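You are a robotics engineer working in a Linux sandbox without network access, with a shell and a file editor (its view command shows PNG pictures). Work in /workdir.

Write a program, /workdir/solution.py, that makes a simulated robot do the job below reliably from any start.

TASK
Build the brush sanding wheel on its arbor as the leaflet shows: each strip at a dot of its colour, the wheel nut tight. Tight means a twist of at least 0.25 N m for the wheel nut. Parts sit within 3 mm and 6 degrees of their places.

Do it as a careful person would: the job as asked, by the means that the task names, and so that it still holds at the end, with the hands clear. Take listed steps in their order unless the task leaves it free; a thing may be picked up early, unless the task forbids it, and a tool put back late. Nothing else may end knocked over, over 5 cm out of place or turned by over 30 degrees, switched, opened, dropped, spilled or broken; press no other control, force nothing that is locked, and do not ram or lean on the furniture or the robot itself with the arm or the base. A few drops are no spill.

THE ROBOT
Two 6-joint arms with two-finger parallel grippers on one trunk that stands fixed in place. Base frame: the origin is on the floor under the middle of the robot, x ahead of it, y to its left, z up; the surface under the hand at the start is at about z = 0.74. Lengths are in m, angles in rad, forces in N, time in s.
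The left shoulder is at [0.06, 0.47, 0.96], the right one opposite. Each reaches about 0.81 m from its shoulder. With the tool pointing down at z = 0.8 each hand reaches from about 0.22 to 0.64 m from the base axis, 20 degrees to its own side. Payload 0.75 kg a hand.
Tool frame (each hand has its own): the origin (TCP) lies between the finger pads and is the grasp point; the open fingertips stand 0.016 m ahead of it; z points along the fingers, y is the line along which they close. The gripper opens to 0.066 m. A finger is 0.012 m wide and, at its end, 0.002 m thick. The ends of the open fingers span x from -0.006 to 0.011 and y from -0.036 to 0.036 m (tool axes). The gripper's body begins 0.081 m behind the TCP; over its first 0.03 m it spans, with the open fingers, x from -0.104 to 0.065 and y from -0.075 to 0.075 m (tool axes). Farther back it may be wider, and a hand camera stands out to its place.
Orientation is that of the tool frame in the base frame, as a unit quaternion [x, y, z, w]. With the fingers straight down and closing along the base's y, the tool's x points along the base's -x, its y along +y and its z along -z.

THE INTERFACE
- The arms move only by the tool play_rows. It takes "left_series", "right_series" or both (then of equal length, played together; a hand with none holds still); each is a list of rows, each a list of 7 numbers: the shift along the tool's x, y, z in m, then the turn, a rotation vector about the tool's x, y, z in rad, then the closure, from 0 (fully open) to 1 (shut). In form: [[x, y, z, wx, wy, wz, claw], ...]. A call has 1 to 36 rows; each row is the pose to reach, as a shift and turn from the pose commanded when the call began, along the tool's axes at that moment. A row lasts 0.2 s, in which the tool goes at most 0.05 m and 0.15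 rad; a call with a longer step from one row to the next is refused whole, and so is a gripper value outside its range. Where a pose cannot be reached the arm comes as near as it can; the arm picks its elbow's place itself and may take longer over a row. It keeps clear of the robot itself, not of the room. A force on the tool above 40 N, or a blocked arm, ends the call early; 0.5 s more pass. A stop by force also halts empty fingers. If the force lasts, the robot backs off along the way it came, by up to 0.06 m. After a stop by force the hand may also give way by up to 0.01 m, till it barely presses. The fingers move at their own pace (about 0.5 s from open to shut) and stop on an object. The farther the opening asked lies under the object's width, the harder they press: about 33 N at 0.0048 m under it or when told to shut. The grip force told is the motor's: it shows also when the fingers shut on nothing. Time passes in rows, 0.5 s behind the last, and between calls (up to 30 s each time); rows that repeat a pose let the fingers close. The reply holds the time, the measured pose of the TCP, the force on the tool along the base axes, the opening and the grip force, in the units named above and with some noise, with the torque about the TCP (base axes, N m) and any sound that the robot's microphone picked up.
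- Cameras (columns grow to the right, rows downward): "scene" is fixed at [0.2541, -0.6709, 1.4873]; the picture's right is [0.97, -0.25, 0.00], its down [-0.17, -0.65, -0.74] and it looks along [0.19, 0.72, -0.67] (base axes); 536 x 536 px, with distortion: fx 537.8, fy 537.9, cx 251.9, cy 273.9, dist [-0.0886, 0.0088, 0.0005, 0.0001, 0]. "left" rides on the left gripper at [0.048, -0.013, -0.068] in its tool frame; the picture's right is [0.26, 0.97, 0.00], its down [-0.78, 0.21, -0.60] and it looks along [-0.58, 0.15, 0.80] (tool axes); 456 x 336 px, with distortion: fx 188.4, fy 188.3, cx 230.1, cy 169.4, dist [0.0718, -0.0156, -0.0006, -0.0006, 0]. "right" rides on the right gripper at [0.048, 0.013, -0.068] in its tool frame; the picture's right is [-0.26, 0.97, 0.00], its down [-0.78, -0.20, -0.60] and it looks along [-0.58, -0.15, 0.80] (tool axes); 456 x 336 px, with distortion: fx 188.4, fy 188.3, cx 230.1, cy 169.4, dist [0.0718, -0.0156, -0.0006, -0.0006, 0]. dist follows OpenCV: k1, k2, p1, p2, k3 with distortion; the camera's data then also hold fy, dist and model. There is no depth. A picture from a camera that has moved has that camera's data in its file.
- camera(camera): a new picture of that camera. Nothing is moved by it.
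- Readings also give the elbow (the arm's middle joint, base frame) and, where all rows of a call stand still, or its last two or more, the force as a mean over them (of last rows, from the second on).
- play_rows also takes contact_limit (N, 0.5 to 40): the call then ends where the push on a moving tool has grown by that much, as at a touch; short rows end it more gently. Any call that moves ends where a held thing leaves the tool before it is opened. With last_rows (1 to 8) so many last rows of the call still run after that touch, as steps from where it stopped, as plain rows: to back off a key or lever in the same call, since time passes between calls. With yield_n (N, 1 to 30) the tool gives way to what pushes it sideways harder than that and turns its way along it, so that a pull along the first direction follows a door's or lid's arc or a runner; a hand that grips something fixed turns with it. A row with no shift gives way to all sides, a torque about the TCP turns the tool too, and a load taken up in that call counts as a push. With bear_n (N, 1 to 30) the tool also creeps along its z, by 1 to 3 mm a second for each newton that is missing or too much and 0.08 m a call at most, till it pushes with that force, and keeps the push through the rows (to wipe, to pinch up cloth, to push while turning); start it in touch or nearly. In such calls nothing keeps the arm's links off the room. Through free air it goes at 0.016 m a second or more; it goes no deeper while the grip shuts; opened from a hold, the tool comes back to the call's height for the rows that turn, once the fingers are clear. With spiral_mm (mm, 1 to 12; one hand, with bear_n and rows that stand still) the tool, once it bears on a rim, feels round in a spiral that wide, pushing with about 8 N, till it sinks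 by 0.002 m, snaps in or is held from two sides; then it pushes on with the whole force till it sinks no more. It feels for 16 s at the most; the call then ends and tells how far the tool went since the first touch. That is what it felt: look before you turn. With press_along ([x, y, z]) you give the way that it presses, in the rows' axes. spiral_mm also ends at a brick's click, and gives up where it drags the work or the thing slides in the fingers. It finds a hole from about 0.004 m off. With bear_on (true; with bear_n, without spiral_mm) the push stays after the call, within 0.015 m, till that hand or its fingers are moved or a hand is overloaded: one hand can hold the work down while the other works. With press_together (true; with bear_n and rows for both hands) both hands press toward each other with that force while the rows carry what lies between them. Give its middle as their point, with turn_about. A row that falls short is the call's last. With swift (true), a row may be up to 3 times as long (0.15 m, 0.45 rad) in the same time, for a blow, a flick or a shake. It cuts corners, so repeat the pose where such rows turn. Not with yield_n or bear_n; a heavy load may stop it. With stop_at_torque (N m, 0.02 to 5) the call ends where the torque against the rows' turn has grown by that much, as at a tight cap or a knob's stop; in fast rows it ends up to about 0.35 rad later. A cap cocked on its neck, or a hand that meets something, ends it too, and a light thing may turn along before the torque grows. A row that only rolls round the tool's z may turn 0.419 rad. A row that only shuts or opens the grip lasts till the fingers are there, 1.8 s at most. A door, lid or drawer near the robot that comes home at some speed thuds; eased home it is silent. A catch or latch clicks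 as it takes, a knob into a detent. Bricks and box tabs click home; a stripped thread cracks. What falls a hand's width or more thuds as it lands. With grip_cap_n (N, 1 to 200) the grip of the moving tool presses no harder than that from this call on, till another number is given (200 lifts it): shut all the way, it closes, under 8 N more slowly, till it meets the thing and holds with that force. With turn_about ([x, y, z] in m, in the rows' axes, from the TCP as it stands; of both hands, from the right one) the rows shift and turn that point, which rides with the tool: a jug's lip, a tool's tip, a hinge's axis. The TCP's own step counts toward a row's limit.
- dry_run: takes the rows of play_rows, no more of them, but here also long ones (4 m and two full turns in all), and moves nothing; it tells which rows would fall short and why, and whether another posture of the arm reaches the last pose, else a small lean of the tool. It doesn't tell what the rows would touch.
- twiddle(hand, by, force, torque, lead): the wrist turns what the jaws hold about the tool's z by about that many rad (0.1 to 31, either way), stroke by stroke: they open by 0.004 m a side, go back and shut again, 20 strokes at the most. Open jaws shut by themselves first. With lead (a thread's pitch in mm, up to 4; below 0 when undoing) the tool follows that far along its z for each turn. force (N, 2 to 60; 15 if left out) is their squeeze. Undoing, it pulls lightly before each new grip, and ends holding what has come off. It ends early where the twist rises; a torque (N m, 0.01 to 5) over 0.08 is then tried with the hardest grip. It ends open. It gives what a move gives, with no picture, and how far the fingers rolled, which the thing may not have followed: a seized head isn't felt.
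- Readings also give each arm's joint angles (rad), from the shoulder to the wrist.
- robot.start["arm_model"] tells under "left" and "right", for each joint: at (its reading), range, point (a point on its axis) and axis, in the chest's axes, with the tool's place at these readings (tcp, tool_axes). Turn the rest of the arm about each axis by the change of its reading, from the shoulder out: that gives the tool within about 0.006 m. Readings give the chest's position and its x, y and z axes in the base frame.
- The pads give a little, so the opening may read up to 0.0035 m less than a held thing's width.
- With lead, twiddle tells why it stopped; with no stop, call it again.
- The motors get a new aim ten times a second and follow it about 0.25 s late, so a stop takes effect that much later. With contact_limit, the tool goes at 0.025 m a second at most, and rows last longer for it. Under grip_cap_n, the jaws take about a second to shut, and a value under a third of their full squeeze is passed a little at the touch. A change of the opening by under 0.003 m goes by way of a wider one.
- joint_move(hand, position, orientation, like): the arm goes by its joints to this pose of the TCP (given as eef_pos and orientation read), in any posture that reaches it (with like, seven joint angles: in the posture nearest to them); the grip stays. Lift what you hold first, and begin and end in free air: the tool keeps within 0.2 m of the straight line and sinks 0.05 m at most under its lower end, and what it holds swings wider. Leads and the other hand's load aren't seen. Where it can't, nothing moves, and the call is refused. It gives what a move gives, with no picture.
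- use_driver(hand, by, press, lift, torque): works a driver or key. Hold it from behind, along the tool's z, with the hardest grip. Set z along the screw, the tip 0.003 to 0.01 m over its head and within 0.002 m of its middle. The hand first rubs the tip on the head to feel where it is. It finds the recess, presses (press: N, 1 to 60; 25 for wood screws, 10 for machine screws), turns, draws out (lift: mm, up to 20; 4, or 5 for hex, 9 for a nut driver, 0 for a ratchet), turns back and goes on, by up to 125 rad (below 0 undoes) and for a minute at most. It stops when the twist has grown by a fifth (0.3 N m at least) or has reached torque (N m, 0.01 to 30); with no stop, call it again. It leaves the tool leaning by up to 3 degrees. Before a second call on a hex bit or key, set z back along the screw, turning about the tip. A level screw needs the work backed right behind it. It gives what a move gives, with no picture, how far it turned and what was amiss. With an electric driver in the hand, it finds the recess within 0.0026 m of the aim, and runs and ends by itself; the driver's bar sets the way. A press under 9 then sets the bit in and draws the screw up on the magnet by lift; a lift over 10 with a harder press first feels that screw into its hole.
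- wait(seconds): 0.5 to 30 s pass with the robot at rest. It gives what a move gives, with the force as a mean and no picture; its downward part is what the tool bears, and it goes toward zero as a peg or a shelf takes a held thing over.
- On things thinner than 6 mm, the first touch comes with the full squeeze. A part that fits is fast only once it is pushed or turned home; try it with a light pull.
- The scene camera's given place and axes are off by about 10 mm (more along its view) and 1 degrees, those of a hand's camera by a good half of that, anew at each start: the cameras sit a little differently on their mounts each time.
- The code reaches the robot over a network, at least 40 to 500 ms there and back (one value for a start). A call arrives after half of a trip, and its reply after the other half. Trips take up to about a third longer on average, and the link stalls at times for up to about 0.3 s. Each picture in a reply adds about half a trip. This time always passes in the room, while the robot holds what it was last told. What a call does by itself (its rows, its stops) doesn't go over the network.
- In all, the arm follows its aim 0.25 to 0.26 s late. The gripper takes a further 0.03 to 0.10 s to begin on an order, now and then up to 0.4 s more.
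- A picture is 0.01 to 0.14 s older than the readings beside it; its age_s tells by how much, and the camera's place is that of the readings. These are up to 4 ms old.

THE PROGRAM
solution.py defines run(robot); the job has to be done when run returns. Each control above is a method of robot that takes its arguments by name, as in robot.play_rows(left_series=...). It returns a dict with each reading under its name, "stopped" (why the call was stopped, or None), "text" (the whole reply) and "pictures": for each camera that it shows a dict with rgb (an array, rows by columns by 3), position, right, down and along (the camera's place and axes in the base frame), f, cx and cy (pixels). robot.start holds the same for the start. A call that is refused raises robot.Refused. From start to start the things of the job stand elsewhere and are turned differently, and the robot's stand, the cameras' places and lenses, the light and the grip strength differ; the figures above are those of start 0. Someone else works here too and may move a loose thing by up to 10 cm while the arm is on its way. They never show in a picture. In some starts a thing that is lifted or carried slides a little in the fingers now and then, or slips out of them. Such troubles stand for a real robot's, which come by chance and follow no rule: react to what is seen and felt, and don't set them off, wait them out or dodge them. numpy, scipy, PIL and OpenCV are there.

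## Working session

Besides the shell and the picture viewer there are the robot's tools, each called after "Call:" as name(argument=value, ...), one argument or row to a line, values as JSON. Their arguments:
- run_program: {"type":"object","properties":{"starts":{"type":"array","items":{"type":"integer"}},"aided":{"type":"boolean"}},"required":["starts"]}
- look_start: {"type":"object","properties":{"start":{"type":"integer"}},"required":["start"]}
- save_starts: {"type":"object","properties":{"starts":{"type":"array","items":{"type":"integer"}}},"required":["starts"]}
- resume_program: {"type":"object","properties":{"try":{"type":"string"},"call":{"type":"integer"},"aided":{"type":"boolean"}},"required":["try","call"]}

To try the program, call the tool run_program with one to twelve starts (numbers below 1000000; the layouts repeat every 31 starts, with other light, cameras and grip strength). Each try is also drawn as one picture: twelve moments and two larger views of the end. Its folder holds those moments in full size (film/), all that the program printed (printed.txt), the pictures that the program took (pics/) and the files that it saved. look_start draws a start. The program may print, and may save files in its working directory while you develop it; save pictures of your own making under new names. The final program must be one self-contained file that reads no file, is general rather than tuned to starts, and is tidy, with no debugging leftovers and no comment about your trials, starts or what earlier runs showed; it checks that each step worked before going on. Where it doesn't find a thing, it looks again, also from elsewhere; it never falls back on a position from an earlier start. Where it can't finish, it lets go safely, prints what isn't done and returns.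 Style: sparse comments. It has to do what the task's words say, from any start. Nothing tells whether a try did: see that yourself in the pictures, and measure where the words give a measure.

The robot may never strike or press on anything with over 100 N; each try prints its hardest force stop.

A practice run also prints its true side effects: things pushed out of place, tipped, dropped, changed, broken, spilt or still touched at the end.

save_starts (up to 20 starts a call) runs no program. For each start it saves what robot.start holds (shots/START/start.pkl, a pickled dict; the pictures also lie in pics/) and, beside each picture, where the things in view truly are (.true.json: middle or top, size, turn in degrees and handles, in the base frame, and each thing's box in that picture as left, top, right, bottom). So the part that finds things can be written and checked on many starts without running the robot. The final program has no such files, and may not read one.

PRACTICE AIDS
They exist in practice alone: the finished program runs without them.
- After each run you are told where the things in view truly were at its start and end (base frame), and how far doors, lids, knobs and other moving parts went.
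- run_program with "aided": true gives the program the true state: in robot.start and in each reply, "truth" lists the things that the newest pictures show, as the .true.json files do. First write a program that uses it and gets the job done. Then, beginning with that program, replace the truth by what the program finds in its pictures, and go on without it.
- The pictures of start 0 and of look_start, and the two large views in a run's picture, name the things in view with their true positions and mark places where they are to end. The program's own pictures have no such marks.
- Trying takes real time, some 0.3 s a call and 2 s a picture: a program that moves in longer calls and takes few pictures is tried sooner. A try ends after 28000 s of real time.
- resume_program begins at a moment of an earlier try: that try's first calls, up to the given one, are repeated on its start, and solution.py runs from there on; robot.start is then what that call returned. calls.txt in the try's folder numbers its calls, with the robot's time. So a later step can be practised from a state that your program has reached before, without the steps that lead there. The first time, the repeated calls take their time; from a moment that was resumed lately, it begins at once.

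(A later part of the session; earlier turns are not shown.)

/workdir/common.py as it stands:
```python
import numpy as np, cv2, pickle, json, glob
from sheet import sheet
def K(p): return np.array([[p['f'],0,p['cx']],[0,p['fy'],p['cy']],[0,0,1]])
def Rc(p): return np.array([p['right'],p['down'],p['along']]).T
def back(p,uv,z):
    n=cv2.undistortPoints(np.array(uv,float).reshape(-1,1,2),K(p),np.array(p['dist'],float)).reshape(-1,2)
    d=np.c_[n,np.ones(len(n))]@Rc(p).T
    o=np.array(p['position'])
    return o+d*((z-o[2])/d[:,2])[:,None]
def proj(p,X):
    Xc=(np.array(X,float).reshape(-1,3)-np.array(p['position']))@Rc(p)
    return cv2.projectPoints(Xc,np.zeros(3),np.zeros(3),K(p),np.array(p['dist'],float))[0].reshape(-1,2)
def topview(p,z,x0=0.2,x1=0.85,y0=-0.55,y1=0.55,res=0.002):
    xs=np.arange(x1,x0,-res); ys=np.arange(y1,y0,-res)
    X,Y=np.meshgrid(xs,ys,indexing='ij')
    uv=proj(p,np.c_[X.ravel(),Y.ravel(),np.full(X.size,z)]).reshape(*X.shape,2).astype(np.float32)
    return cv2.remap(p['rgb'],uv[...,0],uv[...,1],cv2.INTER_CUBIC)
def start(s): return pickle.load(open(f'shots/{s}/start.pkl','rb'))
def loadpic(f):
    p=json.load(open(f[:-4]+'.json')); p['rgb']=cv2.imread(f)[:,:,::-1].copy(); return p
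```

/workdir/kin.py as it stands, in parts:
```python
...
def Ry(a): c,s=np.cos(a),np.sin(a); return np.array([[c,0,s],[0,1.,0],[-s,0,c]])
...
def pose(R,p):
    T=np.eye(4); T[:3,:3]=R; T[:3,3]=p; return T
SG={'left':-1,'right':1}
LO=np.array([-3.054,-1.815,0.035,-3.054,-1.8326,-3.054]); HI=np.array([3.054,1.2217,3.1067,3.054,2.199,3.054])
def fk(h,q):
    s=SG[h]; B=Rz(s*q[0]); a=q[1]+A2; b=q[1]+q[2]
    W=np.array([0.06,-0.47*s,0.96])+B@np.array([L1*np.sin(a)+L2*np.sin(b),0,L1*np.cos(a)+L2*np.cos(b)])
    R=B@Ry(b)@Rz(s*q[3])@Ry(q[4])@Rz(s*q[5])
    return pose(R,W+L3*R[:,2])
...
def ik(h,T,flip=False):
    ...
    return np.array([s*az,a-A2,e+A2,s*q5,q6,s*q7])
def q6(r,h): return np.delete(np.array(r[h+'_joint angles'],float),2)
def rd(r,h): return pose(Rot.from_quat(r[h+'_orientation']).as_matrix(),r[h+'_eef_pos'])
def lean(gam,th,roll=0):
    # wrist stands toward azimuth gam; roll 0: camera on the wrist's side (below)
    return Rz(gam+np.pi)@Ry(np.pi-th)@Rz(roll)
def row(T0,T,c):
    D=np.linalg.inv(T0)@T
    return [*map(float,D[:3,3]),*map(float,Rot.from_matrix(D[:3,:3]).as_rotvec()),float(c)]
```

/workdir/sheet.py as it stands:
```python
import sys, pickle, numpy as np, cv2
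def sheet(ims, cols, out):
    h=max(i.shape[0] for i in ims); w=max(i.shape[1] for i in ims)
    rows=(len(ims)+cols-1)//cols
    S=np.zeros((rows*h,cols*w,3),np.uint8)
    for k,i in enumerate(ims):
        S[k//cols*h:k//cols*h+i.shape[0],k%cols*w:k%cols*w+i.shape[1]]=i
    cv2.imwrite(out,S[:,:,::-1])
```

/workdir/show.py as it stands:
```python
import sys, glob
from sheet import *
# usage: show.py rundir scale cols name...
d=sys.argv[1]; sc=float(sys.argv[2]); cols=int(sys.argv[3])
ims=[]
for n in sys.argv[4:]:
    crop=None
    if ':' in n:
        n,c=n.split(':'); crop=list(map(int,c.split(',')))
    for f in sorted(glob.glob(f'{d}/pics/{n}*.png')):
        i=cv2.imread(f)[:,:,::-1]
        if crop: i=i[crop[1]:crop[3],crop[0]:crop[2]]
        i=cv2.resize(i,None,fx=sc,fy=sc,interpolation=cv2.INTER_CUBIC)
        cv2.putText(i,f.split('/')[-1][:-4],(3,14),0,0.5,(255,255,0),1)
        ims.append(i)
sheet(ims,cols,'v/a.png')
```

```bash
cd /workdir; python3 -c "
from common import *
from kin import *
np.set_printoptions(linewidth=200,suppress=True)
L=pickle.load(open(sorted(glob.glob('runs/*_start0/log.pkl'))[-1],'rb'))
T0=pose(lean(2.37,0.6),[0.5,0.1,0.95]); q0=ik('left',T0)
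for tag,r in L:
    D=np.linalg.inv(T0)@rd(r,'left')
    print(tag,r['t'],(D[:3,3]*1000).round(1),(Rot.from_matrix(D[:3,:3]).as_rotvec()*1000).round(),((q6(r,'left')-q0)*1000).round())
"
```

```text
wait 5.4 [ 9.2 -1.5  5.7] [ 7. 24.  0.] [ 0.  8. 13.  4.  5. -4.]
wait 6.5 [ 9.1 -1.4  5.7] [ 7. 24.  0.] [ 0.  8. 11.  4.  5. -4.]
wait 7.7 [ 8.8 -1.3  5.7] [ 5. 25.  1.] [ 0.  8. 11.  6.  5. -4.]
wait 8.8 [ 8.5 -1.6  5.7] [ 6. 22. -1.] [ 0.  8. 11.  6.  5. -4.]
wait 9.9 [ 8.4 -1.6  5.6] [ 6. 22. -1.] [ 0.  8. 11.  6.  5. -4.]
wait 11.0 [ 8.2 -1.5  5.7] [ 6. 22. -1.] [ 0.  8. 11.  6.  5. -4.]
zero1 11.8 [ 8.2 -1.5  5.7] [ 6. 22. -1.] [ 0. 10. 10.  6.  5. -4.]
zero1 12.7 [ 8.2 -1.4  5.8] [ 6. 22. -1.] [ 0. 10. 10.  6.  5. -6.]
zero1 13.5 [ 8.1 -1.4  5.8] [ 6. 22. -1.] [ 0. 10. 10.  6.  5. -6.]
zero1 14.4 [ 8.1 -1.4  6.1] [ 6. 22. -1.] [ 0. 10. 10.  6.  5. -6.]
zero1 15.2 [ 8.1 -1.4  6.1] [ 6. 22. -1.] [ 0. 10. 10.  6.  5. -6.]
zero1 16.0 [ 8.1 -1.4  6.2] [ 6. 22. -1.] [ 0. 10. 10.  6.  5. -6.]
zero1 16.9 [ 8.1 -1.4  6.2] [ 6. 22. -1.] [ 0. 10. 10.  6.  5. -6.]
zero1 17.7 [ 8.  -1.3  6.3] [ 6. 22. -1.] [ 0. 10. 10.  6.  5. -6.]
zero1 18.6 [ 8.  -1.3  6.3] [ 6. 22. -1.] [ 0. 10. 10.  6.  3. -6.]
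zero1 19.4 [ 8.  -1.2  6.4] [ 6. 22. -1.] [ 0. 10. 10.  6.  3. -6.]
zero1 20.3 [ 8.  -1.2  6.4] [ 5. 20. -1.] [ 0. 10.  8.  6.  3. -6.]
zero1 21.1 [ 7.9 -1.2  6.4] [ 5. 20. -1.] [ 0. 12.  8.  6.  3. -6.]
zero4 22.6 [ 8.  -1.2  6.5] [ 5. 20. -1.] [ 0. 12.  8.  6.  3. -6.]
zero4 24.0 [ 7.9 -1.1  6.6] [ 3. 21. -2.] [ 0. 12.  8.  6.  3. -6.]
zero4 25.4 [ 8.1 -0.8  6.6] [ 3. 21. -2.] [ 0. 12.  8.  6.  3. -6.]
zero4 26.9 [ 8.2 -0.8  6.7] [ 3. 21. -2.] [-1. 12.  8.  6.  3. -6.]
zero4 28.3 [ 8.1 -0.7  6.7] [ 5. 20. -1.] [-1. 12.  8.  6.  3. -6.]
zero4 29.8 [ 8.2 -0.7  6.8] [ 5. 20. -1.] [-1. 12.  8.  6.  3. -6.]
zero4 31.2 [ 8.2 -0.7  6.9] [ 6. 22. -1.] [-1. 12.  8.  6.  3. -6.]
zero4 32.6 [ 8.2 -0.7  7. ] [ 6. 22. -1.] [-1. 12.  8.  6.  3. -6.]
tiny 33.5 [ 8.2 -0.7  7. ] [ 6. 22. -1.] [-1. 13.  8.  6.  3. -6.]
tiny 34.3 [ 8.2 -0.7  7. ] [ 6. 22. -1.] [-1. 13.  8.  6.  3. -6.]
tiny 35.2 [ 8.3 -0.7  7.1] [ 6. 22. -1.] [-1. 13.  8.  6.  3. -6.]
tiny 36.0 [ 8.3 -0.7  7.1] [ 6. 22. -1.] [-1. 13.  8.  6.  3. -6.]
tiny 36.9 [ 8.2 -0.8  7.1] [ 6. 22. -1.] [-1. 13.  8.  6.  3. -6.]
tiny 37.7 [ 8.2 -0.8  7.1] [ 6. 22. -1.] [-1. 13.  8.  6.  3. -6.]
tiny 38.5 [ 8.2 -0.8  7.1] [ 6. 22. -1.] [-1. 13.  8.  6.  3. -6.]
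tiny 39.4 [ 8.2 -0.8  7.2] [ 6. 22. -1.] [-1. 13.  8.  6.  3. -6.]
tiny 40.2 [ 8.2 -0.8  7.2] [ 6. 22. -1.] [-1. 13.  8.  6.  3. -6.]
tiny 41.1 [ 8.2 -0.8  7.2] [ 6. 22. -1.] [-1. 13.  8.  6.  3. -6.]
tiny 41.9 [ 8.2 -0.7  7.3] [ 6. 22. -1.] [-1. 13.  8.  6.  3. -6.]
tiny 42.7 [ 8.2 -0.7  7.3] [ 6. 22. -1.] [-1. 13.  8.  6.  3. -6.]
step 43.6 [ 8.2 -0.7  7.3] [ 4. 23. -1.] [-1. 13.  8.  6.  3. -7.]
step 44.4 [ 8.3 -0.7  7.3] [ 4. 23. -1.] [-1. 13.  8.  6.  3. -7.]
step 45.2 [ 8.3 -0.7  7.3] [ 4. 23. -1.] [-1. 13.  8.  6.  3. -7.]
step 46.1 [8.2 0.5 7.4] [ 6. 22.  1.] [ -3.  13.   8.  10.   3. -11.]
step 46.9 [8.2 0.5 7.4] [ 6. 22.  1.] [ -3.  13.   6.  10.   3. -11.]
step 47.8 [8.4 1.7 7.5] [ 6. 22.  1.] [ -7.  13.   6.  11.   3. -14.]
step 48.6 [8.4 1.7 7.5] [ 4. 23. -1.] [ -7.  13.   6.  11.   3. -14.]
step 49.6 [8.4 2.4 7.5] [ 6. 22.  1.] [ -8.  13.   6.  13.   3. -18.]
step 50.4 [8.4 2.8 7.2] [ 4. 23. -1.] [ -8.  13.   6.  13.   3. -18.]
step 51.2 [8.3 2.9 7.3] [ 6. 22.  1.] [ -8.  15.   6.  13.   3. -20.]
step 52.1 [8.3 3.9 7.2] [ 6. 22.  1.] [-10.  15.   6.  15.   3. -21.]
step 52.9 [8.2 3.9 7.2] [ 6. 22.  1.] [-10.  15.   6.  15.   3. -21.]
step 53.8 [8.4 4.8 7.3] [ 6. 20.  2.] [-14.  15.   6.  16.   5. -25.]
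step 54.6 [8.4 4.8 7.4] [ 6. 20.  2.] [-14.  15.   6.  16.   5. -25.]
step 55.5 [8.3 5.8 7.3] [ 4. 21.  2.] [-15.  15.   4.  18.   5. -28.]
step 56.3 [8.2 5.8 7.4] [ 4. 21.  2.] [-15.  15.   4.  18.   5. -28.]
stepc 57.1 [8.1 6.4 7. ] [ 4. 21.  2.] [-17.  15.   4.  20.   5. -32.]
stepc 58.0 [8.1 6.5 7. ] [ 4. 21.  2.] [-17.  15.   4.  20.   5. -32.]
stepc 58.8 [8.1 7.3 7. ] [ 4. 21.  2.] [-19.  15.   4.  22.   5. -35.]
stepc 59.6 [8.1 7.3 7. ] [ 4. 21.  2.] [-19.  15.   4.  22.   5. -35.]
stepc 60.5 [8.2 8.  7.1] [ 4. 21.  2.] [-21.  15.   4.  23.   5. -39.]
stepc 61.5 [8.  8.9 7.1] [ 6. 20.  2.] [-22.  15.   4.  25.   5. -41.]
stepc 62.3 [8.  8.9 7.1] [ 6. 20.  2.] [-22.  15.   3.  25.   5. -41.]
stepc 63.1 [8.2 9.8 7.1] [ 6. 20.  2.] [-24.  15.   3.  27.   6. -42.]
stepc 64.0 [ 8.1 10.5  6.8] [ 6. 20.  2.] [-26.  15.   3.  29.   6. -46.]
stepc 64.9 [ 8.1 10.5  6.8] [ 5. 20. -1.] [-26.  17.   3.  29.   6. -46.]
stepc 65.7 [ 8.1 11.8  7. ] [ 5. 20. -1.] [-28.  17.   3.  30.   6. -47.]
stepc 66.5 [ 8.1 11.8  7. ] [ 5. 20. -1.] [-28.  17.   3.  30.   6. -47.]
stepc 67.4 [ 7.8 12.8  6.8] [ 5. 20. -1.] [-29.  17.   1.  32.   6. -51.]
stepc 68.2 [ 7.8 12.8  6.8] [ 5. 20. -1.] [-31.  17.   1.  32.   8. -51.]
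stepc 69.0 [ 8.1 13.9  6.8] [ 5. 20. -1.] [-33.  17.   1.  34.   8. -54.]
stepc 69.9 [ 8.  14.   6.9] [ 5. 20. -1.] [-33.  17.   1.  34.   8. -54.]
wait 71.0 [ 7.9 14.   6.8] [ 5. 20. -1.] [-33.  17.   1.  36.   8. -54.]
wait 72.2 [ 7.8 14.1  6.9] [ 5. 20. -1.] [-33.  17.   1.  36.   8. -54.]
wait 73.3 [ 7.8 14.2  6.9] [ 5. 20. -1.] [-33.  17.  -1.  36.   8. -54.]
wait 74.4 [ 7.8 14.2  6.9] [ 6. 22.  1.] [-33.  17.  -1.  36.   8. -54.]
jm 75.3 [7.5 0.1 8.1] [ 8. 23. -2.] [ -3.  17.   1.  11.   6. -11.]
jm 76.2 [7.9 0.2 8.3] [ 7. 24. -1.] [ -3.  17.   3.  10.   5. -11.]
jm 77.0 [8.  0.1 8.3] [ 7. 24. -1.] [ -3.  17.   3.  10.   5. -11.]
jm 77.8 [8.1 0.5 8.3] [ 5. 24. -1.] [ -3.  17.   3.  10.   5. -13.]
jm 78.7 [8.1 0.5 8.4] [ 5. 24. -1.] [ -5.  17.   3.  10.   5. -13.]
jm 79.5 [8.2 1.1 8.4] [ 5. 25.  1.] [ -5.  17.   3.  10.   5. -14.]
jm 80.4 [8.5 1.9 8.4] [ 5. 25.  1.] [ -7.  17.   4.  11.   5. -16.]
jm 81.2 [8.5 2.9 8.1] [ 5. 24. -1.] [ -8.  17.   4.  13.   5. -20.]
jm 82.0 [8.5 4.1 8.2] [ 5. 25.  1.] [-12.  17.   3.  15.   5. -23.]
jm 82.9 [8.4 4.2 8.3] [ 5. 25.  1.] [-12.  17.   3.  15.   5. -23.]
jm 83.7 [8.4 4.9 8. ] [ 5. 25.  1.] [-14.  17.   3.  16.   5. -27.]
jm 84.5 [8.5 5.7 8. ] [ 5. 25.  1.] [-15.  17.   3.  18.   5. -28.]
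jm 85.4 [8.2 6.5 8.2] [ 5. 23.  1.] [-17.  17.   3.  20.   6. -32.]
jm 86.2 [8.2 7.2 8.2] [ 5. 23.  1.] [-19.  19.   3.  22.   6. -35.]
```

```bash
cd /workdir; cat > mot0.py <<'E'
from kin import *
import pickle
def interp(A,B,t):
    w=Rot.from_matrix(A[:3,:3].T@B[:3,:3]).as_rotvec()
    return pose(A[:3,:3]@Rot.from_rotvec(w*t).as_matrix(),A[:3,3]+(B[:3,3]-A[:3,3])*t)
def gap(A,B):
    return np.linalg.norm(A[:3,3]-B[:3,3]),Rot.from_matrix(A[:3,:3].T@B[:3,:3]).magnitude()
class Bot:
    def __init__(s,robot):
        s.r=robot; s.last=robot.start; s.log=[]; s.pics=[]
        s.arm={h:Arm(s,h) for h in ('left','right')}
    def pic(s,c,tag=''):
        r=s.r.camera(camera=c); p=r['pictures'][c]
        p['tag']=tag; p['cam']=c; p['truth']=r.get('truth'); p['state']={k:v for k,v in s.last.items() if k not in('pictures','text','truth')}
        s.pics.append(p); return p
    def save(s): pickle.dump({'log':s.log,'pics':s.pics},open('log.pkl','wb'))
class Arm:
    def __init__(s,bot,h):
        s.b=bot; s.h=h; s.T=None; s.claw=0; s.u=np.zeros(6); s.flip=False; s.bias=np.zeros(6)
    def now(s): return rd(s.b.last,s.h)
    def width(s): return s.b.last[s.h+'_gripper_width']
    def note(s,r,kind):
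        s.b.last=r
        s.b.log.append((s.h,kind,ik(s.h,s.T,s.flip),s.u.copy(),{k:v for k,v in r.items() if k not in('pictures','truth')}))
        if r['stopped']: print('STOPPED',r['stopped'])
        return r
    def comp(s,q,u):
        T=fk(s.h,q); lev=np.hypot(T[0,3]-0.06,T[1,3]+0.47*SG[s.h])/0.57
        c=np.array([0,0.0195*lev,0.007,0,0.003,0]); d=np.array([0.002,0.0135*lev,0.007,0.003,0.003,0.002])
        return q-c+d*u
    def jump(s,T,flip=False):
        s.flip=flip; q=ik(s.h,T,flip)
        s.u=np.sign(q-q6(s.b.last,s.h)); qc=s.comp(q,s.u); C=fk(s.h,qc)
        r=s.b.r.joint_move(hand=s.h,position=C[:3,3].tolist(),orientation=Rot.from_matrix(C[:3,:3]).as_quat().tolist(),like=np.insert(qc,2,0).tolist())
        s.T=C; s.goal=T; s.bias[:]=0
        return s.note(r,'jump')
    def rows(s,Ts,claws=None,**kw):
        claws=claws or [s.claw]*len(Ts)
        r=s.b.r.play_rows(**{s.h+'_series':[row(s.T,T,c) for T,c in zip(Ts,claws)]},**kw)
        s.T=Ts[-1]; s.claw=claws[-1]
        return s.note(r,'rows')
    def move(s,T,step=0.03,**kw):
        A=s.now(); d,a=gap(A,T); n=int(max(d/step,a/0.11))+1
        prev=ik(s.h,A,s.flip); out=[]
        for k in range(1,n+1):
            q=ik(s.h,interp(A,T,k/n),s.flip); m=np.abs(q-prev)>0.0015
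            s.u[m]=np.sign(q-prev)[m]; prev=np.where(m,q,prev); qc=s.comp(q,s.u)+s.bias
            out.append(fk(s.h,qc))
        if d/n<0.003:
            out.insert(-1,fk(s.h,qc-np.array([0,0.008*s.u[1],0,0,0,0])))
        s.goal=T
        for i in range(0,len(out),36): r=s.rows(out[i:i+36],**kw)
        return r
    def settle(s,T,tol=0.0007,n=3):
        s.move(T)
        for i in range(n):
            A=s.now()
            if gap(A,T)[0]<tol: break
            s.bias+=np.clip(ik(s.h,T,s.flip)-ik(s.h,A,s.flip),-0.01,0.01)*0.8
            s.move(T)
        return gap(s.now(),T)
    def grip(s,w,**kw):
        return s.rows([s.T],[float(np.clip(1-w/0.066,0,1))],**kw)
X0={'left':pose(np.array([[0.256,0.967,-0.001],[-0.776,0.205,-0.597],[-0.577,0.154,0.802]]).T,[0.048,-0.013,-0.068]),
    'right':pose(np.array([[-0.256,0.967,0.001],[-0.776,-0.205,-0.597],[-0.577,-0.154,0.802]]).T,[0.0475,0.0125,-0.0677])}
def view(h,target,gam,th,dist,roll=0,off=0.35):
    # tool pose that puts target at dist from the camera, off rad above the picture's middle
    R=lean(gam,th,roll); c=X0[h][:3,3]; d=Ry(off)@np.array([-0.584,0.1*(1 if h=='left' else -1),0.812]); d/=np.linalg.norm(d)
    return pose(R,np.array(target)-R@(c+d*dist))
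E
cat > solution.py <<'E'
import sys; sys.path.insert(0,'/workdir')
from mot0 import *
def run(robot):
    b=Bot(robot); L=b.arm['left']; R=b.arm['right']
    try:
        R.jump(pose(lean(np.pi,0),[0.3,-0.3,1.0]))
        hub=[0.527,0.124,0.80]
        L.jump(view('left',hub,2.5,0,0.16,off=0.4))
        for gam,th,d in ((2.5,-0.1,0.10),(2.5,0.1,0.06),(3.1,0.1,0.055)):
            print(L.settle(view('left',hub,gam,th,d,off=0.55))); b.pic('left','hub')
        L.move(pose(L.goal[:3,:3],L.goal[:3,3]+[0,0,0.15]))
        # mode B pick of the first red strip
        c=np.array([0.439,0.338,0.796]); g=np.radians(190)
        L.jump(pose(lean(g,0.7),c+[-0.02,0,0.06])); b.pic('left','pre')
        print(L.settle(pose(lean(g,0.7),c+[-0.03,-0.005,0.015]))); b.pic('left','pre')
        print(L.settle(pose(lean(g,0.7),c+[-0.003,0,0]))); b.pic('left','at')
        r=L.grip(0); print(r['text']); b.pic('left','shut')
        L.move(pose(lean(g,0.7),c+[0,0,0.06]),step=0.01); b.pic('left','up'); print(L.width())
        P=np.array([0.36,0.0,0.93])
        L.jump(pose(lean(np.radians(135),0.7),P)); b.pic('left','shown')
        bead=P+np.array([np.cos(np.radians(45)),np.sin(np.radians(45)),0])*0.02+[0,0,-0.048]
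        for gam,th,d in ((-2.0,1.0,0.2),(-1.2,1.3,0.16),(-1.2,1.5,0.12)):
            try:
                R.jump(view('right',bead,gam,th,d,off=0.1)); b.pic('right','strip')
            except Exception as e: print(e)
        b.pic('scene')
    finally: b.save()
E
```

```text
(no output)
```

Call:
run_program(
  starts=[0],
  aided=true,
)

```text
start 0: the program crashed; ended at 2 s after 1 calls; force stops 0; side effects: none; picture: runs/007_start0/film.png
truly, at the start (base frame, m): spacer collar middle [0.414, 0.178, 0.748], turned -41.0 degrees; flange middle [0.382, 0.094, 0.745], turned -7.0 degrees; flange middle [0.523, -0.059, 0.745], turned 138.0 degrees; slotted hub middle [0.527, 0.124, 0.77], turned -1.0 degrees; coarse brush strip middle [0.439, 0.338, 0.778], turned -80.0 degrees; coarse brush strip middle [0.478, 0.345, 0.778], turned -80.0 degrees; coarse brush strip middle [0.517, 0.352, 0.778], turned -80.0 degrees; coarse brush strip middle [0.557, 0.359, 0.778], turned -80.0 degrees; coarse brush strip middle [0.596, 0.366, 0.778], turned -80.0 degrees; coarse brush strip middle [0.636, 0.373, 0.778], turned -80.0 degrees; fine brush strip middle [0.313, -0.314, 0.778], turned -71.0 degrees; fine brush strip middle [0.35, -0.3, 0.778], turned -71.0 degrees; fine brush strip middle [0.388, -0.287, 0.778], turned -71.0 degrees; fine brush strip middle [0.426, -0.274, 0.778], turned -71.0 degrees; fine brush strip middle [0.463, -0.26, 0.778], turned -71.0 degrees; fine brush strip middle [0.501, -0.247, 0.778], turned -71.0 degrees
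truly, at the end (base frame, m): spacer collar middle [0.414, 0.178, 0.748], turned -41.0 degrees; flange middle [0.382, 0.094, 0.745], turned -7.0 degrees; flange middle [0.523, -0.059, 0.745], turned 138.0 degrees; slotted hub middle [0.527, 0.124, 0.77], turned -1.0 degrees; coarse brush strip middle [0.439, 0.338, 0.778], turned -80.0 degrees; coarse brush strip middle [0.478, 0.345, 0.778], turned -80.0 degrees; coarse brush strip middle [0.517, 0.352, 0.778], turned -80.0 degrees; coarse brush strip middle [0.557, 0.359, 0.778], turned -80.0 degrees; coarse brush strip middle [0.596, 0.366, 0.778], turned -80.0 degrees; coarse brush strip middle [0.636, 0.373, 0.778], turned -80.0 degrees; fine brush strip middle [0.313, -0.314, 0.778], turned -71.0 degrees; fine brush strip middle [0.35, -0.3, 0.778], turned -71.0 degrees; fine brush strip middle [0.388, -0.287, 0.778], turned -71.0 degrees; fine brush strip middle [0.426, -0.274, 0.778], turned -71.0 degrees; fine brush strip middle [0.463, -0.26, 0.778], turned -71.0 degrees; fine brush strip middle [0.501, -0.247, 0.778], turned -71.0 degrees
Traceback (most recent call last):
  File "solution.py", line 8, in run
    L.jump(view('left',hub,2.5,0,0.16,off=0.4))
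    ~~~~~~^^^^^^^^^^^^^^^^^^^^^^^^^^^^^^^^^^^^^
  File "/workdir/mot0.py", line 33, in jump
    s.u=np.sign(q-q6(s.b.last,s.h)); qc=s.comp(q,s.u); C=fk(s.h,qc)
                ~^~~~~~~~~~~~~~~~~
TypeError: unsupported operand type(s) for -: 'NoneType' and 'float'
```

```bash
cd /workdir; python3 show.py $(ls -d runs/*_start0 | tail -1) 1.1 4 '0*[1-9]_' '0[1-9]0_'
```

```text
Traceback (most recent call last):
  File "/workdir/show.py", line 16, in <module>
    sheet(ims,cols,'v/a.png')
    ~~~~~^^^^^^^^^^^^^^^^^^^^
  File "/workdir/sheet.py", line 3, in sheet
    h=max(i.shape[0] for i in ims); w=max(i.shape[1] for i in ims)
ValueError: max() iterable argument is empty
```

View /workdir/v/a.png

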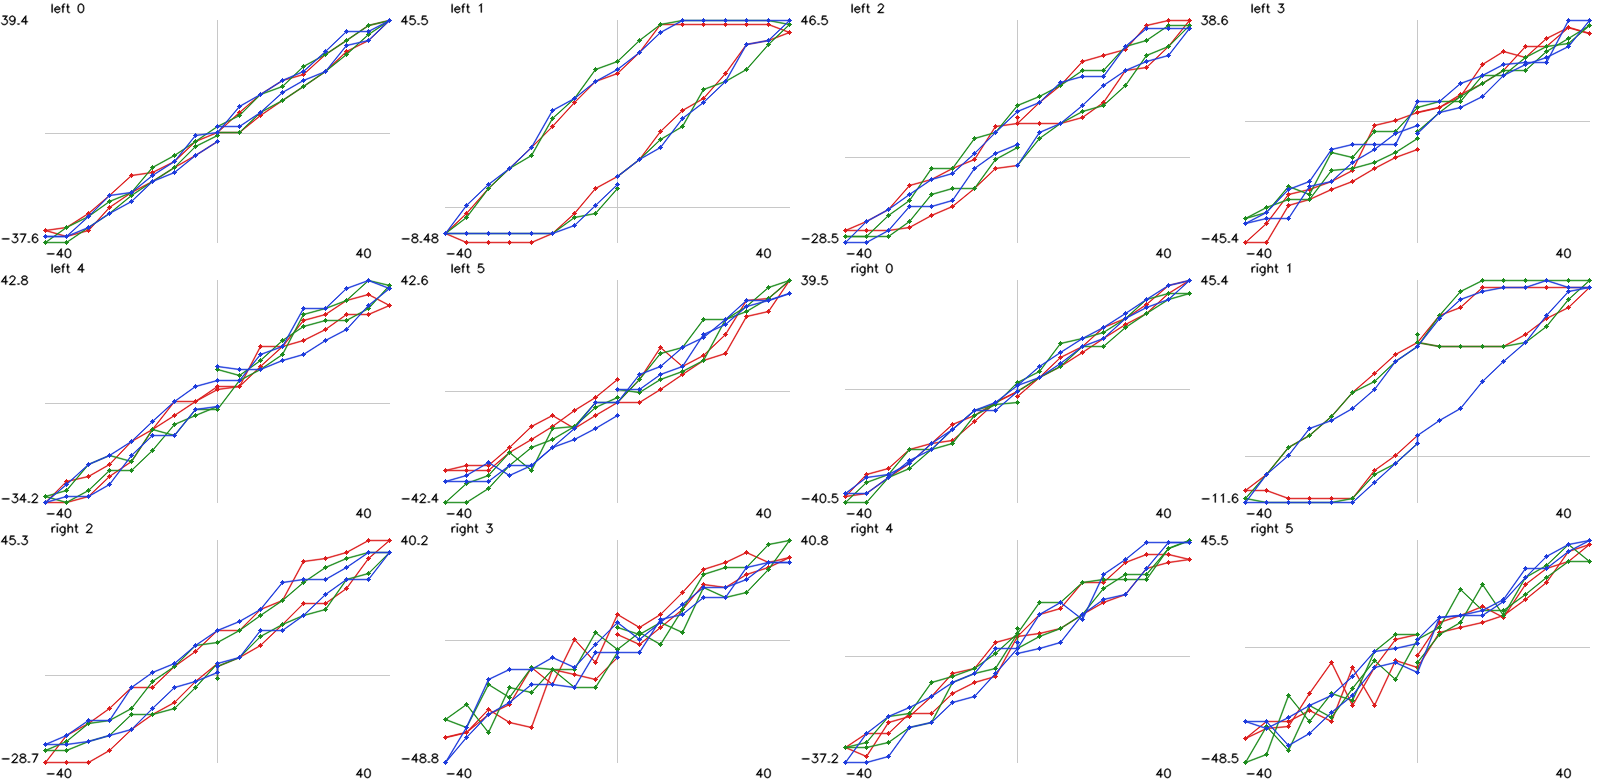

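```bash
cd /workdir; cat > mock.py <<'E'
import sys,os,pickle,runpy
from kin import *
class Mock:
    class Refused(Exception): pass
    def __init__(s,n):
        s.start=pickle.load(open(f'/workdir/shots/{n}/start.pkl','rb')); s.T={h:rd(s.start,h) for h in SG}; s.q={h:q6(s.start,h) for h in SG}; s.c={h:0 for h in SG}
    def rep(s):
        r={k:v for k,v in s.start.items() if k!='arm_model'}; r['text']=''
        for h in SG:
            r[h+'_eef_pos']=s.T[h][:3,3].tolist(); r[h+'_orientation']=Rot.from_matrix(s.T[h][:3,:3]).as_quat().tolist(); r[h+'_joint angles']=np.insert(s.q[h],2,0).tolist(); r[h+'_gripper_width']=0.066*(1-s.c[h])
        return r
    def set(s,h,T,like=None):
        like=s.q[h] if like is None else like
        q=min((ik(h,T,f) for f in (0,1)),key=lambda q:np.abs(q-like).sum())
        if (q<LO).any() or (q>HI).any(): print('LIMIT',h,q.round(2))
        s.T[h]=T; s.q[h]=q
    def joint_move(s,hand,position,orientation,like=None):
        s.set(hand,pose(Rot.from_quat(orientation).as_matrix(),position),None if like is None else np.delete(like,2)); print('jm',hand,np.round(position,3),s.q[hand].round(2)); return s.rep()
    def play_rows(s,**kw):
        for h in SG:
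            R=kw.get(h+'_series')
            if R:
                assert len(R)<=36; T0=s.T[h]; p=np.zeros(6)
                for r in R:
                    r=np.array(r); assert np.linalg.norm(r[:3]-p[:3])<=0.05 and (Rot.from_rotvec(p[3:]).inv()*Rot.from_rotvec(r[3:6])).magnitude()<=0.15,(r,p); p=r[:6]
                    s.set(h,T0@pose(Rot.from_rotvec(r[3:6]).as_matrix(),r[:3])); s.c[h]=r[6]
        return s.rep()
    def camera(s,camera): return {'pictures':{camera:dict(s.start['pictures'][camera])}}
    def wait(s,seconds): return s.rep()
if __name__=='__main__':
    m=Mock(int(sys.argv[1])); f=runpy.run_path('/workdir/solution.py')['run']; os.chdir('/tmp'); f(m)
E
cat > solution.py <<'E'
import sys; sys.path.insert(0,'/workdir')
from mot0 import *
def run(robot):
    b=Bot(robot); L=b.arm['left']; R=b.arm['right']
    try:
        R.jump(pose(lean(np.pi,0),[0.3,-0.3,1.0]))
        hub=[0.428,0.137,0.80]
        L.jump(view('left',hub,2.5,0,0.16,off=0.4))
        for gam,th,d in ((2.5,-0.0,0.10),(2.5,0.0,0.06),(3.1,0.0,0.05)):
            print(L.settle(view('left',hub,gam,th,d,off=0.55))); b.pic('left','hub')
        L.move(pose(L.goal[:3,:3],L.goal[:3,3]+[0,0,0.15]))
        c=np.array([0.429,0.312,0.796]); g=np.radians(191)
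        L.jump(pose(lean(g,0.7),c+[-0.02,0,0.06])); b.pic('left','pre')
        print(L.settle(pose(lean(g,0.7),c+[-0.03,-0.005,0.015]))); b.pic('left','pre')
        print(L.settle(pose(lean(g,0.7),c+[-0.003,0,0]))); b.pic('left','at')
        r=L.grip(0); print(r['text']); b.pic('left','shut')
        L.move(pose(lean(g,0.7),c+[0,0,0.06]),step=0.01); b.pic('left','up'); print(L.width())
        P=np.array([0.36,0.0,0.93])
        L.jump(pose(lean(np.radians(135),0.7),P)); b.pic('left','shown')
        bead=P+np.array([np.cos(np.radians(45)),np.sin(np.radians(45)),0])*0.02+[0,0,-0.048]
        for gam,th,d in ((-2.0,1.0,0.2),(-1.0,1.2,0.16),(-0.9,1.2,0.12)):
            try:
                R.jump(view('right',bead,gam,th,d,off=0.3)); b.pic('right','strip')
            except Exception as e: print(e)
        b.pic('scene')
    finally: b.save()
E
python3 mock.py 14
```

```text
jm right [ 0.301 -0.301  1.005] [ 0.61 -0.21  1.98 -0.    1.34  0.61]
jm left [0.44  0.123 0.894] [ 0.74  0.61  1.23 -0.    1.28  0.1 ]
(np.float64(0.004778938318553038), 0.015387320850772707)
(np.float64(0.005162232450882919), 0.01221535750790795)
(np.float64(0.002930916979341449), 0.003344140779134617)
jm left [0.41  0.309 0.864] [ 0.69  0.13  2.33 -1.3   0.53  2.  ]
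(np.float64(0.0014558391281161579), 0.005583583715693683)
(np.float64(0.004226289470102062), 0.010278685437116672)

0.0
jm left [ 0.361 -0.005  0.939] [ 1.07  0.37  1.65 -0.41  0.45  0.59]
jm right [ 0.321 -0.083  0.936] [ 0.89  0.09  2.25  2.29  0.28 -2.45]
jm right [ 0.417 -0.053  0.915] [ 0.52  0.81  1.24  1.22  1.44 -2.05]
jm right [ 0.4   -0.014  0.914] [ 0.6   0.9   1.05  1.2   1.49 -1.97]
```

Call:
run_program(
  starts=[14],
  aided=true,
)

```text
start 14: the program ran to its end; ended at 44 s after 38 calls; force stops 0; side effects: none; picture: runs/008_start14/film.png
truly, at the start (base frame, m): spacer collar middle [0.426, -0.017, 0.748], turned -178.0 degrees; flange middle [0.547, 0.143, 0.745], turned -2.0 degrees; flange middle [0.544, -0.169, 0.745], turned 51.0 degrees; slotted hub middle [0.428, 0.137, 0.77], turned 146.0 degrees; coarse brush strip middle [0.429, 0.312, 0.778], turned -79.0 degrees; coarse brush strip middle [0.469, 0.32, 0.778], turned -79.0 degrees; coarse brush strip middle [0.508, 0.327, 0.778], turned -79.0 degrees; coarse brush strip middle [0.547, 0.335, 0.778], turned -79.0 degrees; coarse brush strip middle [0.586, 0.343, 0.778], turned -79.0 degrees; coarse brush strip middle [0.625, 0.351, 0.778], turned -79.0 degrees; fine brush strip middle [0.345, -0.299, 0.778], turned -82.0 degrees; fine brush strip middle [0.384, -0.294, 0.778], turned -82.0 degrees; fine brush strip middle [0.424, -0.289, 0.778], turned -82.0 degrees; fine brush strip middle [0.463, -0.283, 0.778], turned -82.0 degrees; fine brush strip middle [0.503, -0.278, 0.778], turned -82.0 degrees; fine brush strip middle [0.543, -0.273, 0.778], turned -82.0 degrees
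truly, at the end (base frame, m): spacer collar middle [0.426, -0.017, 0.748], turned -178.0 degrees; flange middle [0.544, -0.169, 0.745], turned 51.0 degrees; slotted hub middle [0.428, 0.137, 0.77], turned 146.0 degrees; coarse brush strip middle [0.437, 0.298, 0.788], turned -88.0 degrees; coarse brush strip middle [0.469, 0.319, 0.778], turned -78.0 degrees; coarse brush strip middle [0.508, 0.327, 0.778], turned -78.0 degrees; coarse brush strip middle [0.547, 0.335, 0.778], turned -78.0 degrees; coarse brush strip middle [0.586, 0.343, 0.778], turned -78.0 degrees; coarse brush strip middle [0.626, 0.351, 0.778], turned -78.0 degrees; fine brush strip middle [0.345, -0.299, 0.778], turned -82.0 degrees; fine brush strip middle [0.384, -0.294, 0.778], turned -82.0 degrees; fine brush strip middle [0.424, -0.289, 0.778], turned -82.0 degrees; fine brush strip middle [0.463, -0.283, 0.778], turned -82.0 degrees; fine brush strip middle [0.503, -0.278, 0.778], turned -82.0 degrees; fine brush strip middle [0.543, -0.273, 0.778], turned -82.0 degrees; wheel nut middle [0.403, -0.093, 0.752], turned 104.0 degrees
(np.float64(0.0005800115099512659), 0.0023720694471990643)
(np.float64(0.00045706228954079937), 0.005428600668527857)
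(np.float64(0.0022134810190772487), 0.009965430236851345)
(np.float64(0.000489897948556695), 0.003912403046982433)
(np.float64(0.0004242640687119341), 0.007325138229435433)
t: 30.1
left_eef_pos: [0.4272, 0.312, 0.7965]
left_orientation: [-0.094, 0.934, 0.036, 0.343]
left_wrist_force: [-4.9, 5.7, 3.3]
left_mean force: [-4.88, 4.79, 3.38]
left_torque: [-0.17, 0.16, -0.21]
left_gripper_width: 0.0
left_finger_force: 23.6
left_joint angles: [0.653, 0.38, 0.0, 2.29, -1.637, 0.511, 2.363]
left_elbow: [0.1929, 0.369, 1.2161]
right_eef_pos: [0.2995, -0.3012, 0.9994]
right_orientation: [0.002, 1.0, -0.002, 0.001]
right_wrist_force: [2.4, 1.5, -0.2]
right_mean force: [2.66, 2.06, -0.38]
right_torque: [-0.03, 0.01, -0.01]
right_gripper_width: 0.066
right_finger_force: 0.0
right_joint angles: [0.616, -0.194, 0.0, 1.988, -0.003, 1.347, 0.62]
right_elbow: [0.061, -0.4701, 1.2659]
left joints allow a turn about the tool's z of: [5.411, -0.698]
chest position: [-0.0001, 0.0, 0.96]
chest axes: [[1.0, 0.0, 0.0], [0.0, 1.0, 0.0], [0.0, 0.0, 1.0]]
0.0
```

```bash
cd /workdir; rm v/a.png; python3 show.py $(ls -d runs/*_start14 | tail -1) 1.0 4 '0*[1-9]_' '0[1-9]0_'
```

```text
(no output)
```

View /workdir/v/a.png

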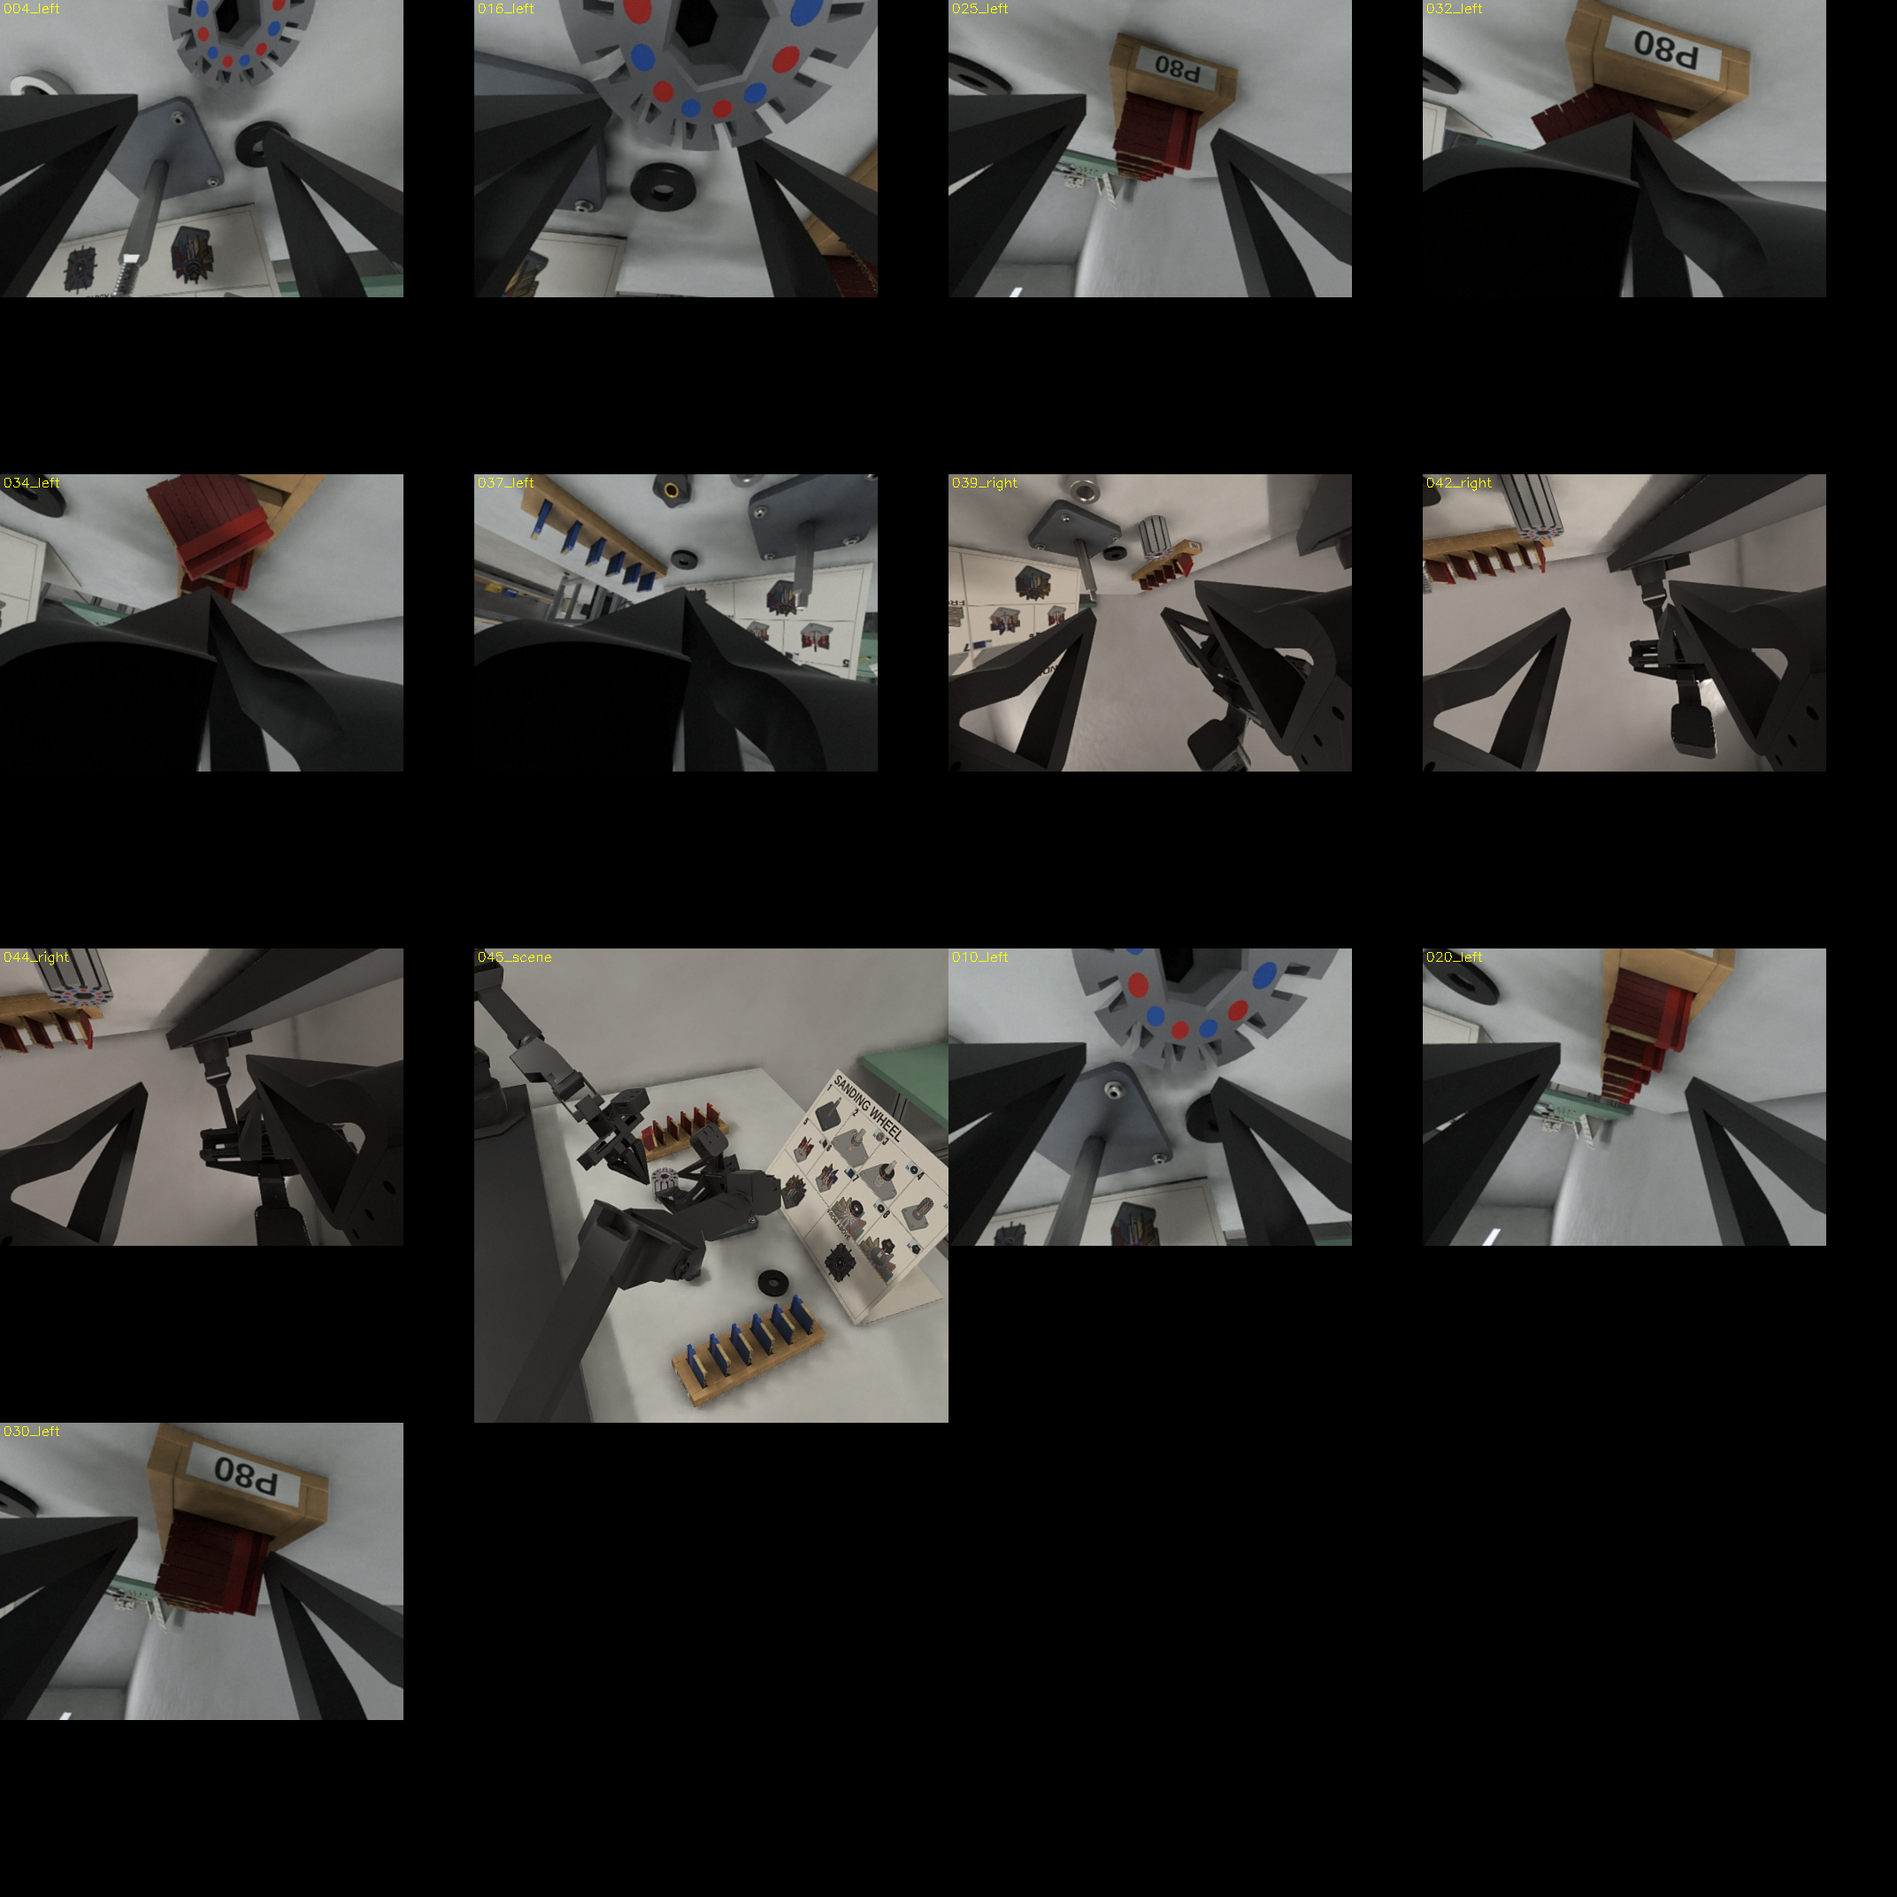

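```bash
cd /workdir; cat > solution.py <<'E'
import sys; sys.path.insert(0,'/workdir')
from mot0 import *
def ok(h,T):
    q=ik(h,T)
    return q is not None and (q>LO+0.05).all() and (q<HI-0.05).all() and q[2]>0.6 and q[4]>0.25
def run(robot):
    b=Bot(robot); L=b.arm['left']; R=b.arm['right']
    tr=robot.start.get('truth') or []
    rng=np.random.default_rng(1)
    park={'left':pose(lean(np.pi,0),[0.3,0.4,1.0]),'right':pose(lean(np.pi,0),[0.3,-0.4,1.0])}
    try:
        R.jump(park['right']); L.jump(park['left']); b.pic('scene')
        for h,sg in (('left',1),('right',-1)):
            A=b.arm[h]
            A.jump(pose(lean(np.pi,-0.45),[0.33,0.48*sg,0.86]))
            for w in (0.066,0.05,0.035,0.02,0.007):
                A.grip(w); b.last=robot.wait(seconds=0.5); b.pic(h,'fing')
            A.grip(0.066); A.jump(park[h])
            n=0
            while n<14:
                gam=sg*2.35+rng.uniform(-1.1,1.1); th=rng.uniform(0.1,1.0); roll=rng.uniform(-0.3,0.3)+(np.pi if n>=11 else 0)
                T=view(h,[0.526,0.025,0.77],gam,th,rng.uniform(0.17,0.26),roll,off=rng.uniform(0.25,0.4))
                if not ok(h,T) or T[2,3]<0.9: continue
                A.jump(T); b.last=robot.wait(seconds=0.5); b.pic(h,'base'); n+=1
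            A.jump(park[h])
        if any(t['name']=='slotted hub' and abs(t['centre'][0]-0.428)<0.003 for t in tr) or not tr:
            hub=[0.428,0.137,0.80]
            L.jump(view('left',hub,2.5,0,0.16,off=0.3))
            for gam,th,d in ((2.5,-0.3,0.10),(2.5,-0.25,0.075),(3.3,-0.3,0.075)):
                L.settle(view('left',hub,gam,th,d,off=0.3),n=0); b.pic('left','hub')
            L.move(pose(L.goal[:3,:3],L.goal[:3,3]+[0,0,0.15]))
            c=np.array([0.429,0.312,0.796]); g=np.radians(101)
            L.jump(pose(lean(g,0),c+[0,0,0.06])); L.grip(0.03); b.pic('left','pre')
            L.settle(pose(lean(g,0),c),n=1); b.pic('left','at')
            r=L.grip(0); b.pic('left','shut')
            L.move(pose(lean(g,0),c+[0,0,0.08]),step=0.01); b.pic('left','up'); print(L.width())
            P=np.array([0.36,0.0,0.98])
            for g in (135,75):
                L.jump(pose(lean(np.radians(g),0),P)); b.pic('left','shown')
                bead=P+np.array([np.cos(np.radians(g)),np.sin(np.radians(g)),0])*0.0+[0,0,-0.048]
                for gam,th,d in ((-2.3,1.0,0.15),(-1.9,1.25,0.13)):
                    R.jump(view('right',bead,gam,th,d,off=0.1)); b.pic('right','strip')
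                R.jump(park['right'])
    finally: b.save()
E
python3 mock.py 14 | tail -14
```

```text
jm right [0.433 0.03  0.936] [ 1.12  0.95  0.6  -0.65  1.41 -1.7 ]
jm right [ 0.494 -0.031  0.938] [ 0.8   0.59  1.21 -0.02  0.76 -2.82]
jm right [ 0.299 -0.4    1.004] [ 0.28 -0.35  2.12  0.    1.36  0.29]
jm left [0.428 0.132 0.89 ] [ 0.74  0.56  1.33 -0.    1.23  0.1 ]
jm left [0.433 0.312 0.865] [ 0.4   0.31  1.84 -0.    0.97 -0.98]
0.0
jm left [ 0.36  -0.002  0.987] [ 1.    0.85  0.48 -0.    1.8   0.22]
jm right [ 0.312 -0.047  0.944] [ 1.13  0.14  2.14 -2.06  0.26  2.23]
jm right [ 0.346 -0.045  0.933] [ 0.83  0.3   2.17  2.49  0.67 -2.74]
jm right [ 0.303 -0.4    1.008] [ 0.28 -0.35  2.11 -0.    1.36  0.29]
jm left [0.36  0.    0.983] [ 1.    0.85  0.49  0.    1.8  -0.83]
jm right [ 0.312 -0.047  0.944] [ 1.13  0.14  2.14 -2.06  0.26  2.23]
jm right [ 0.346 -0.045  0.933] [ 0.83  0.3   2.17  2.49  0.67 -2.74]
jm right [ 0.303 -0.4    1.008] [ 0.28 -0.35  2.11 -0.    1.36  0.29]
```

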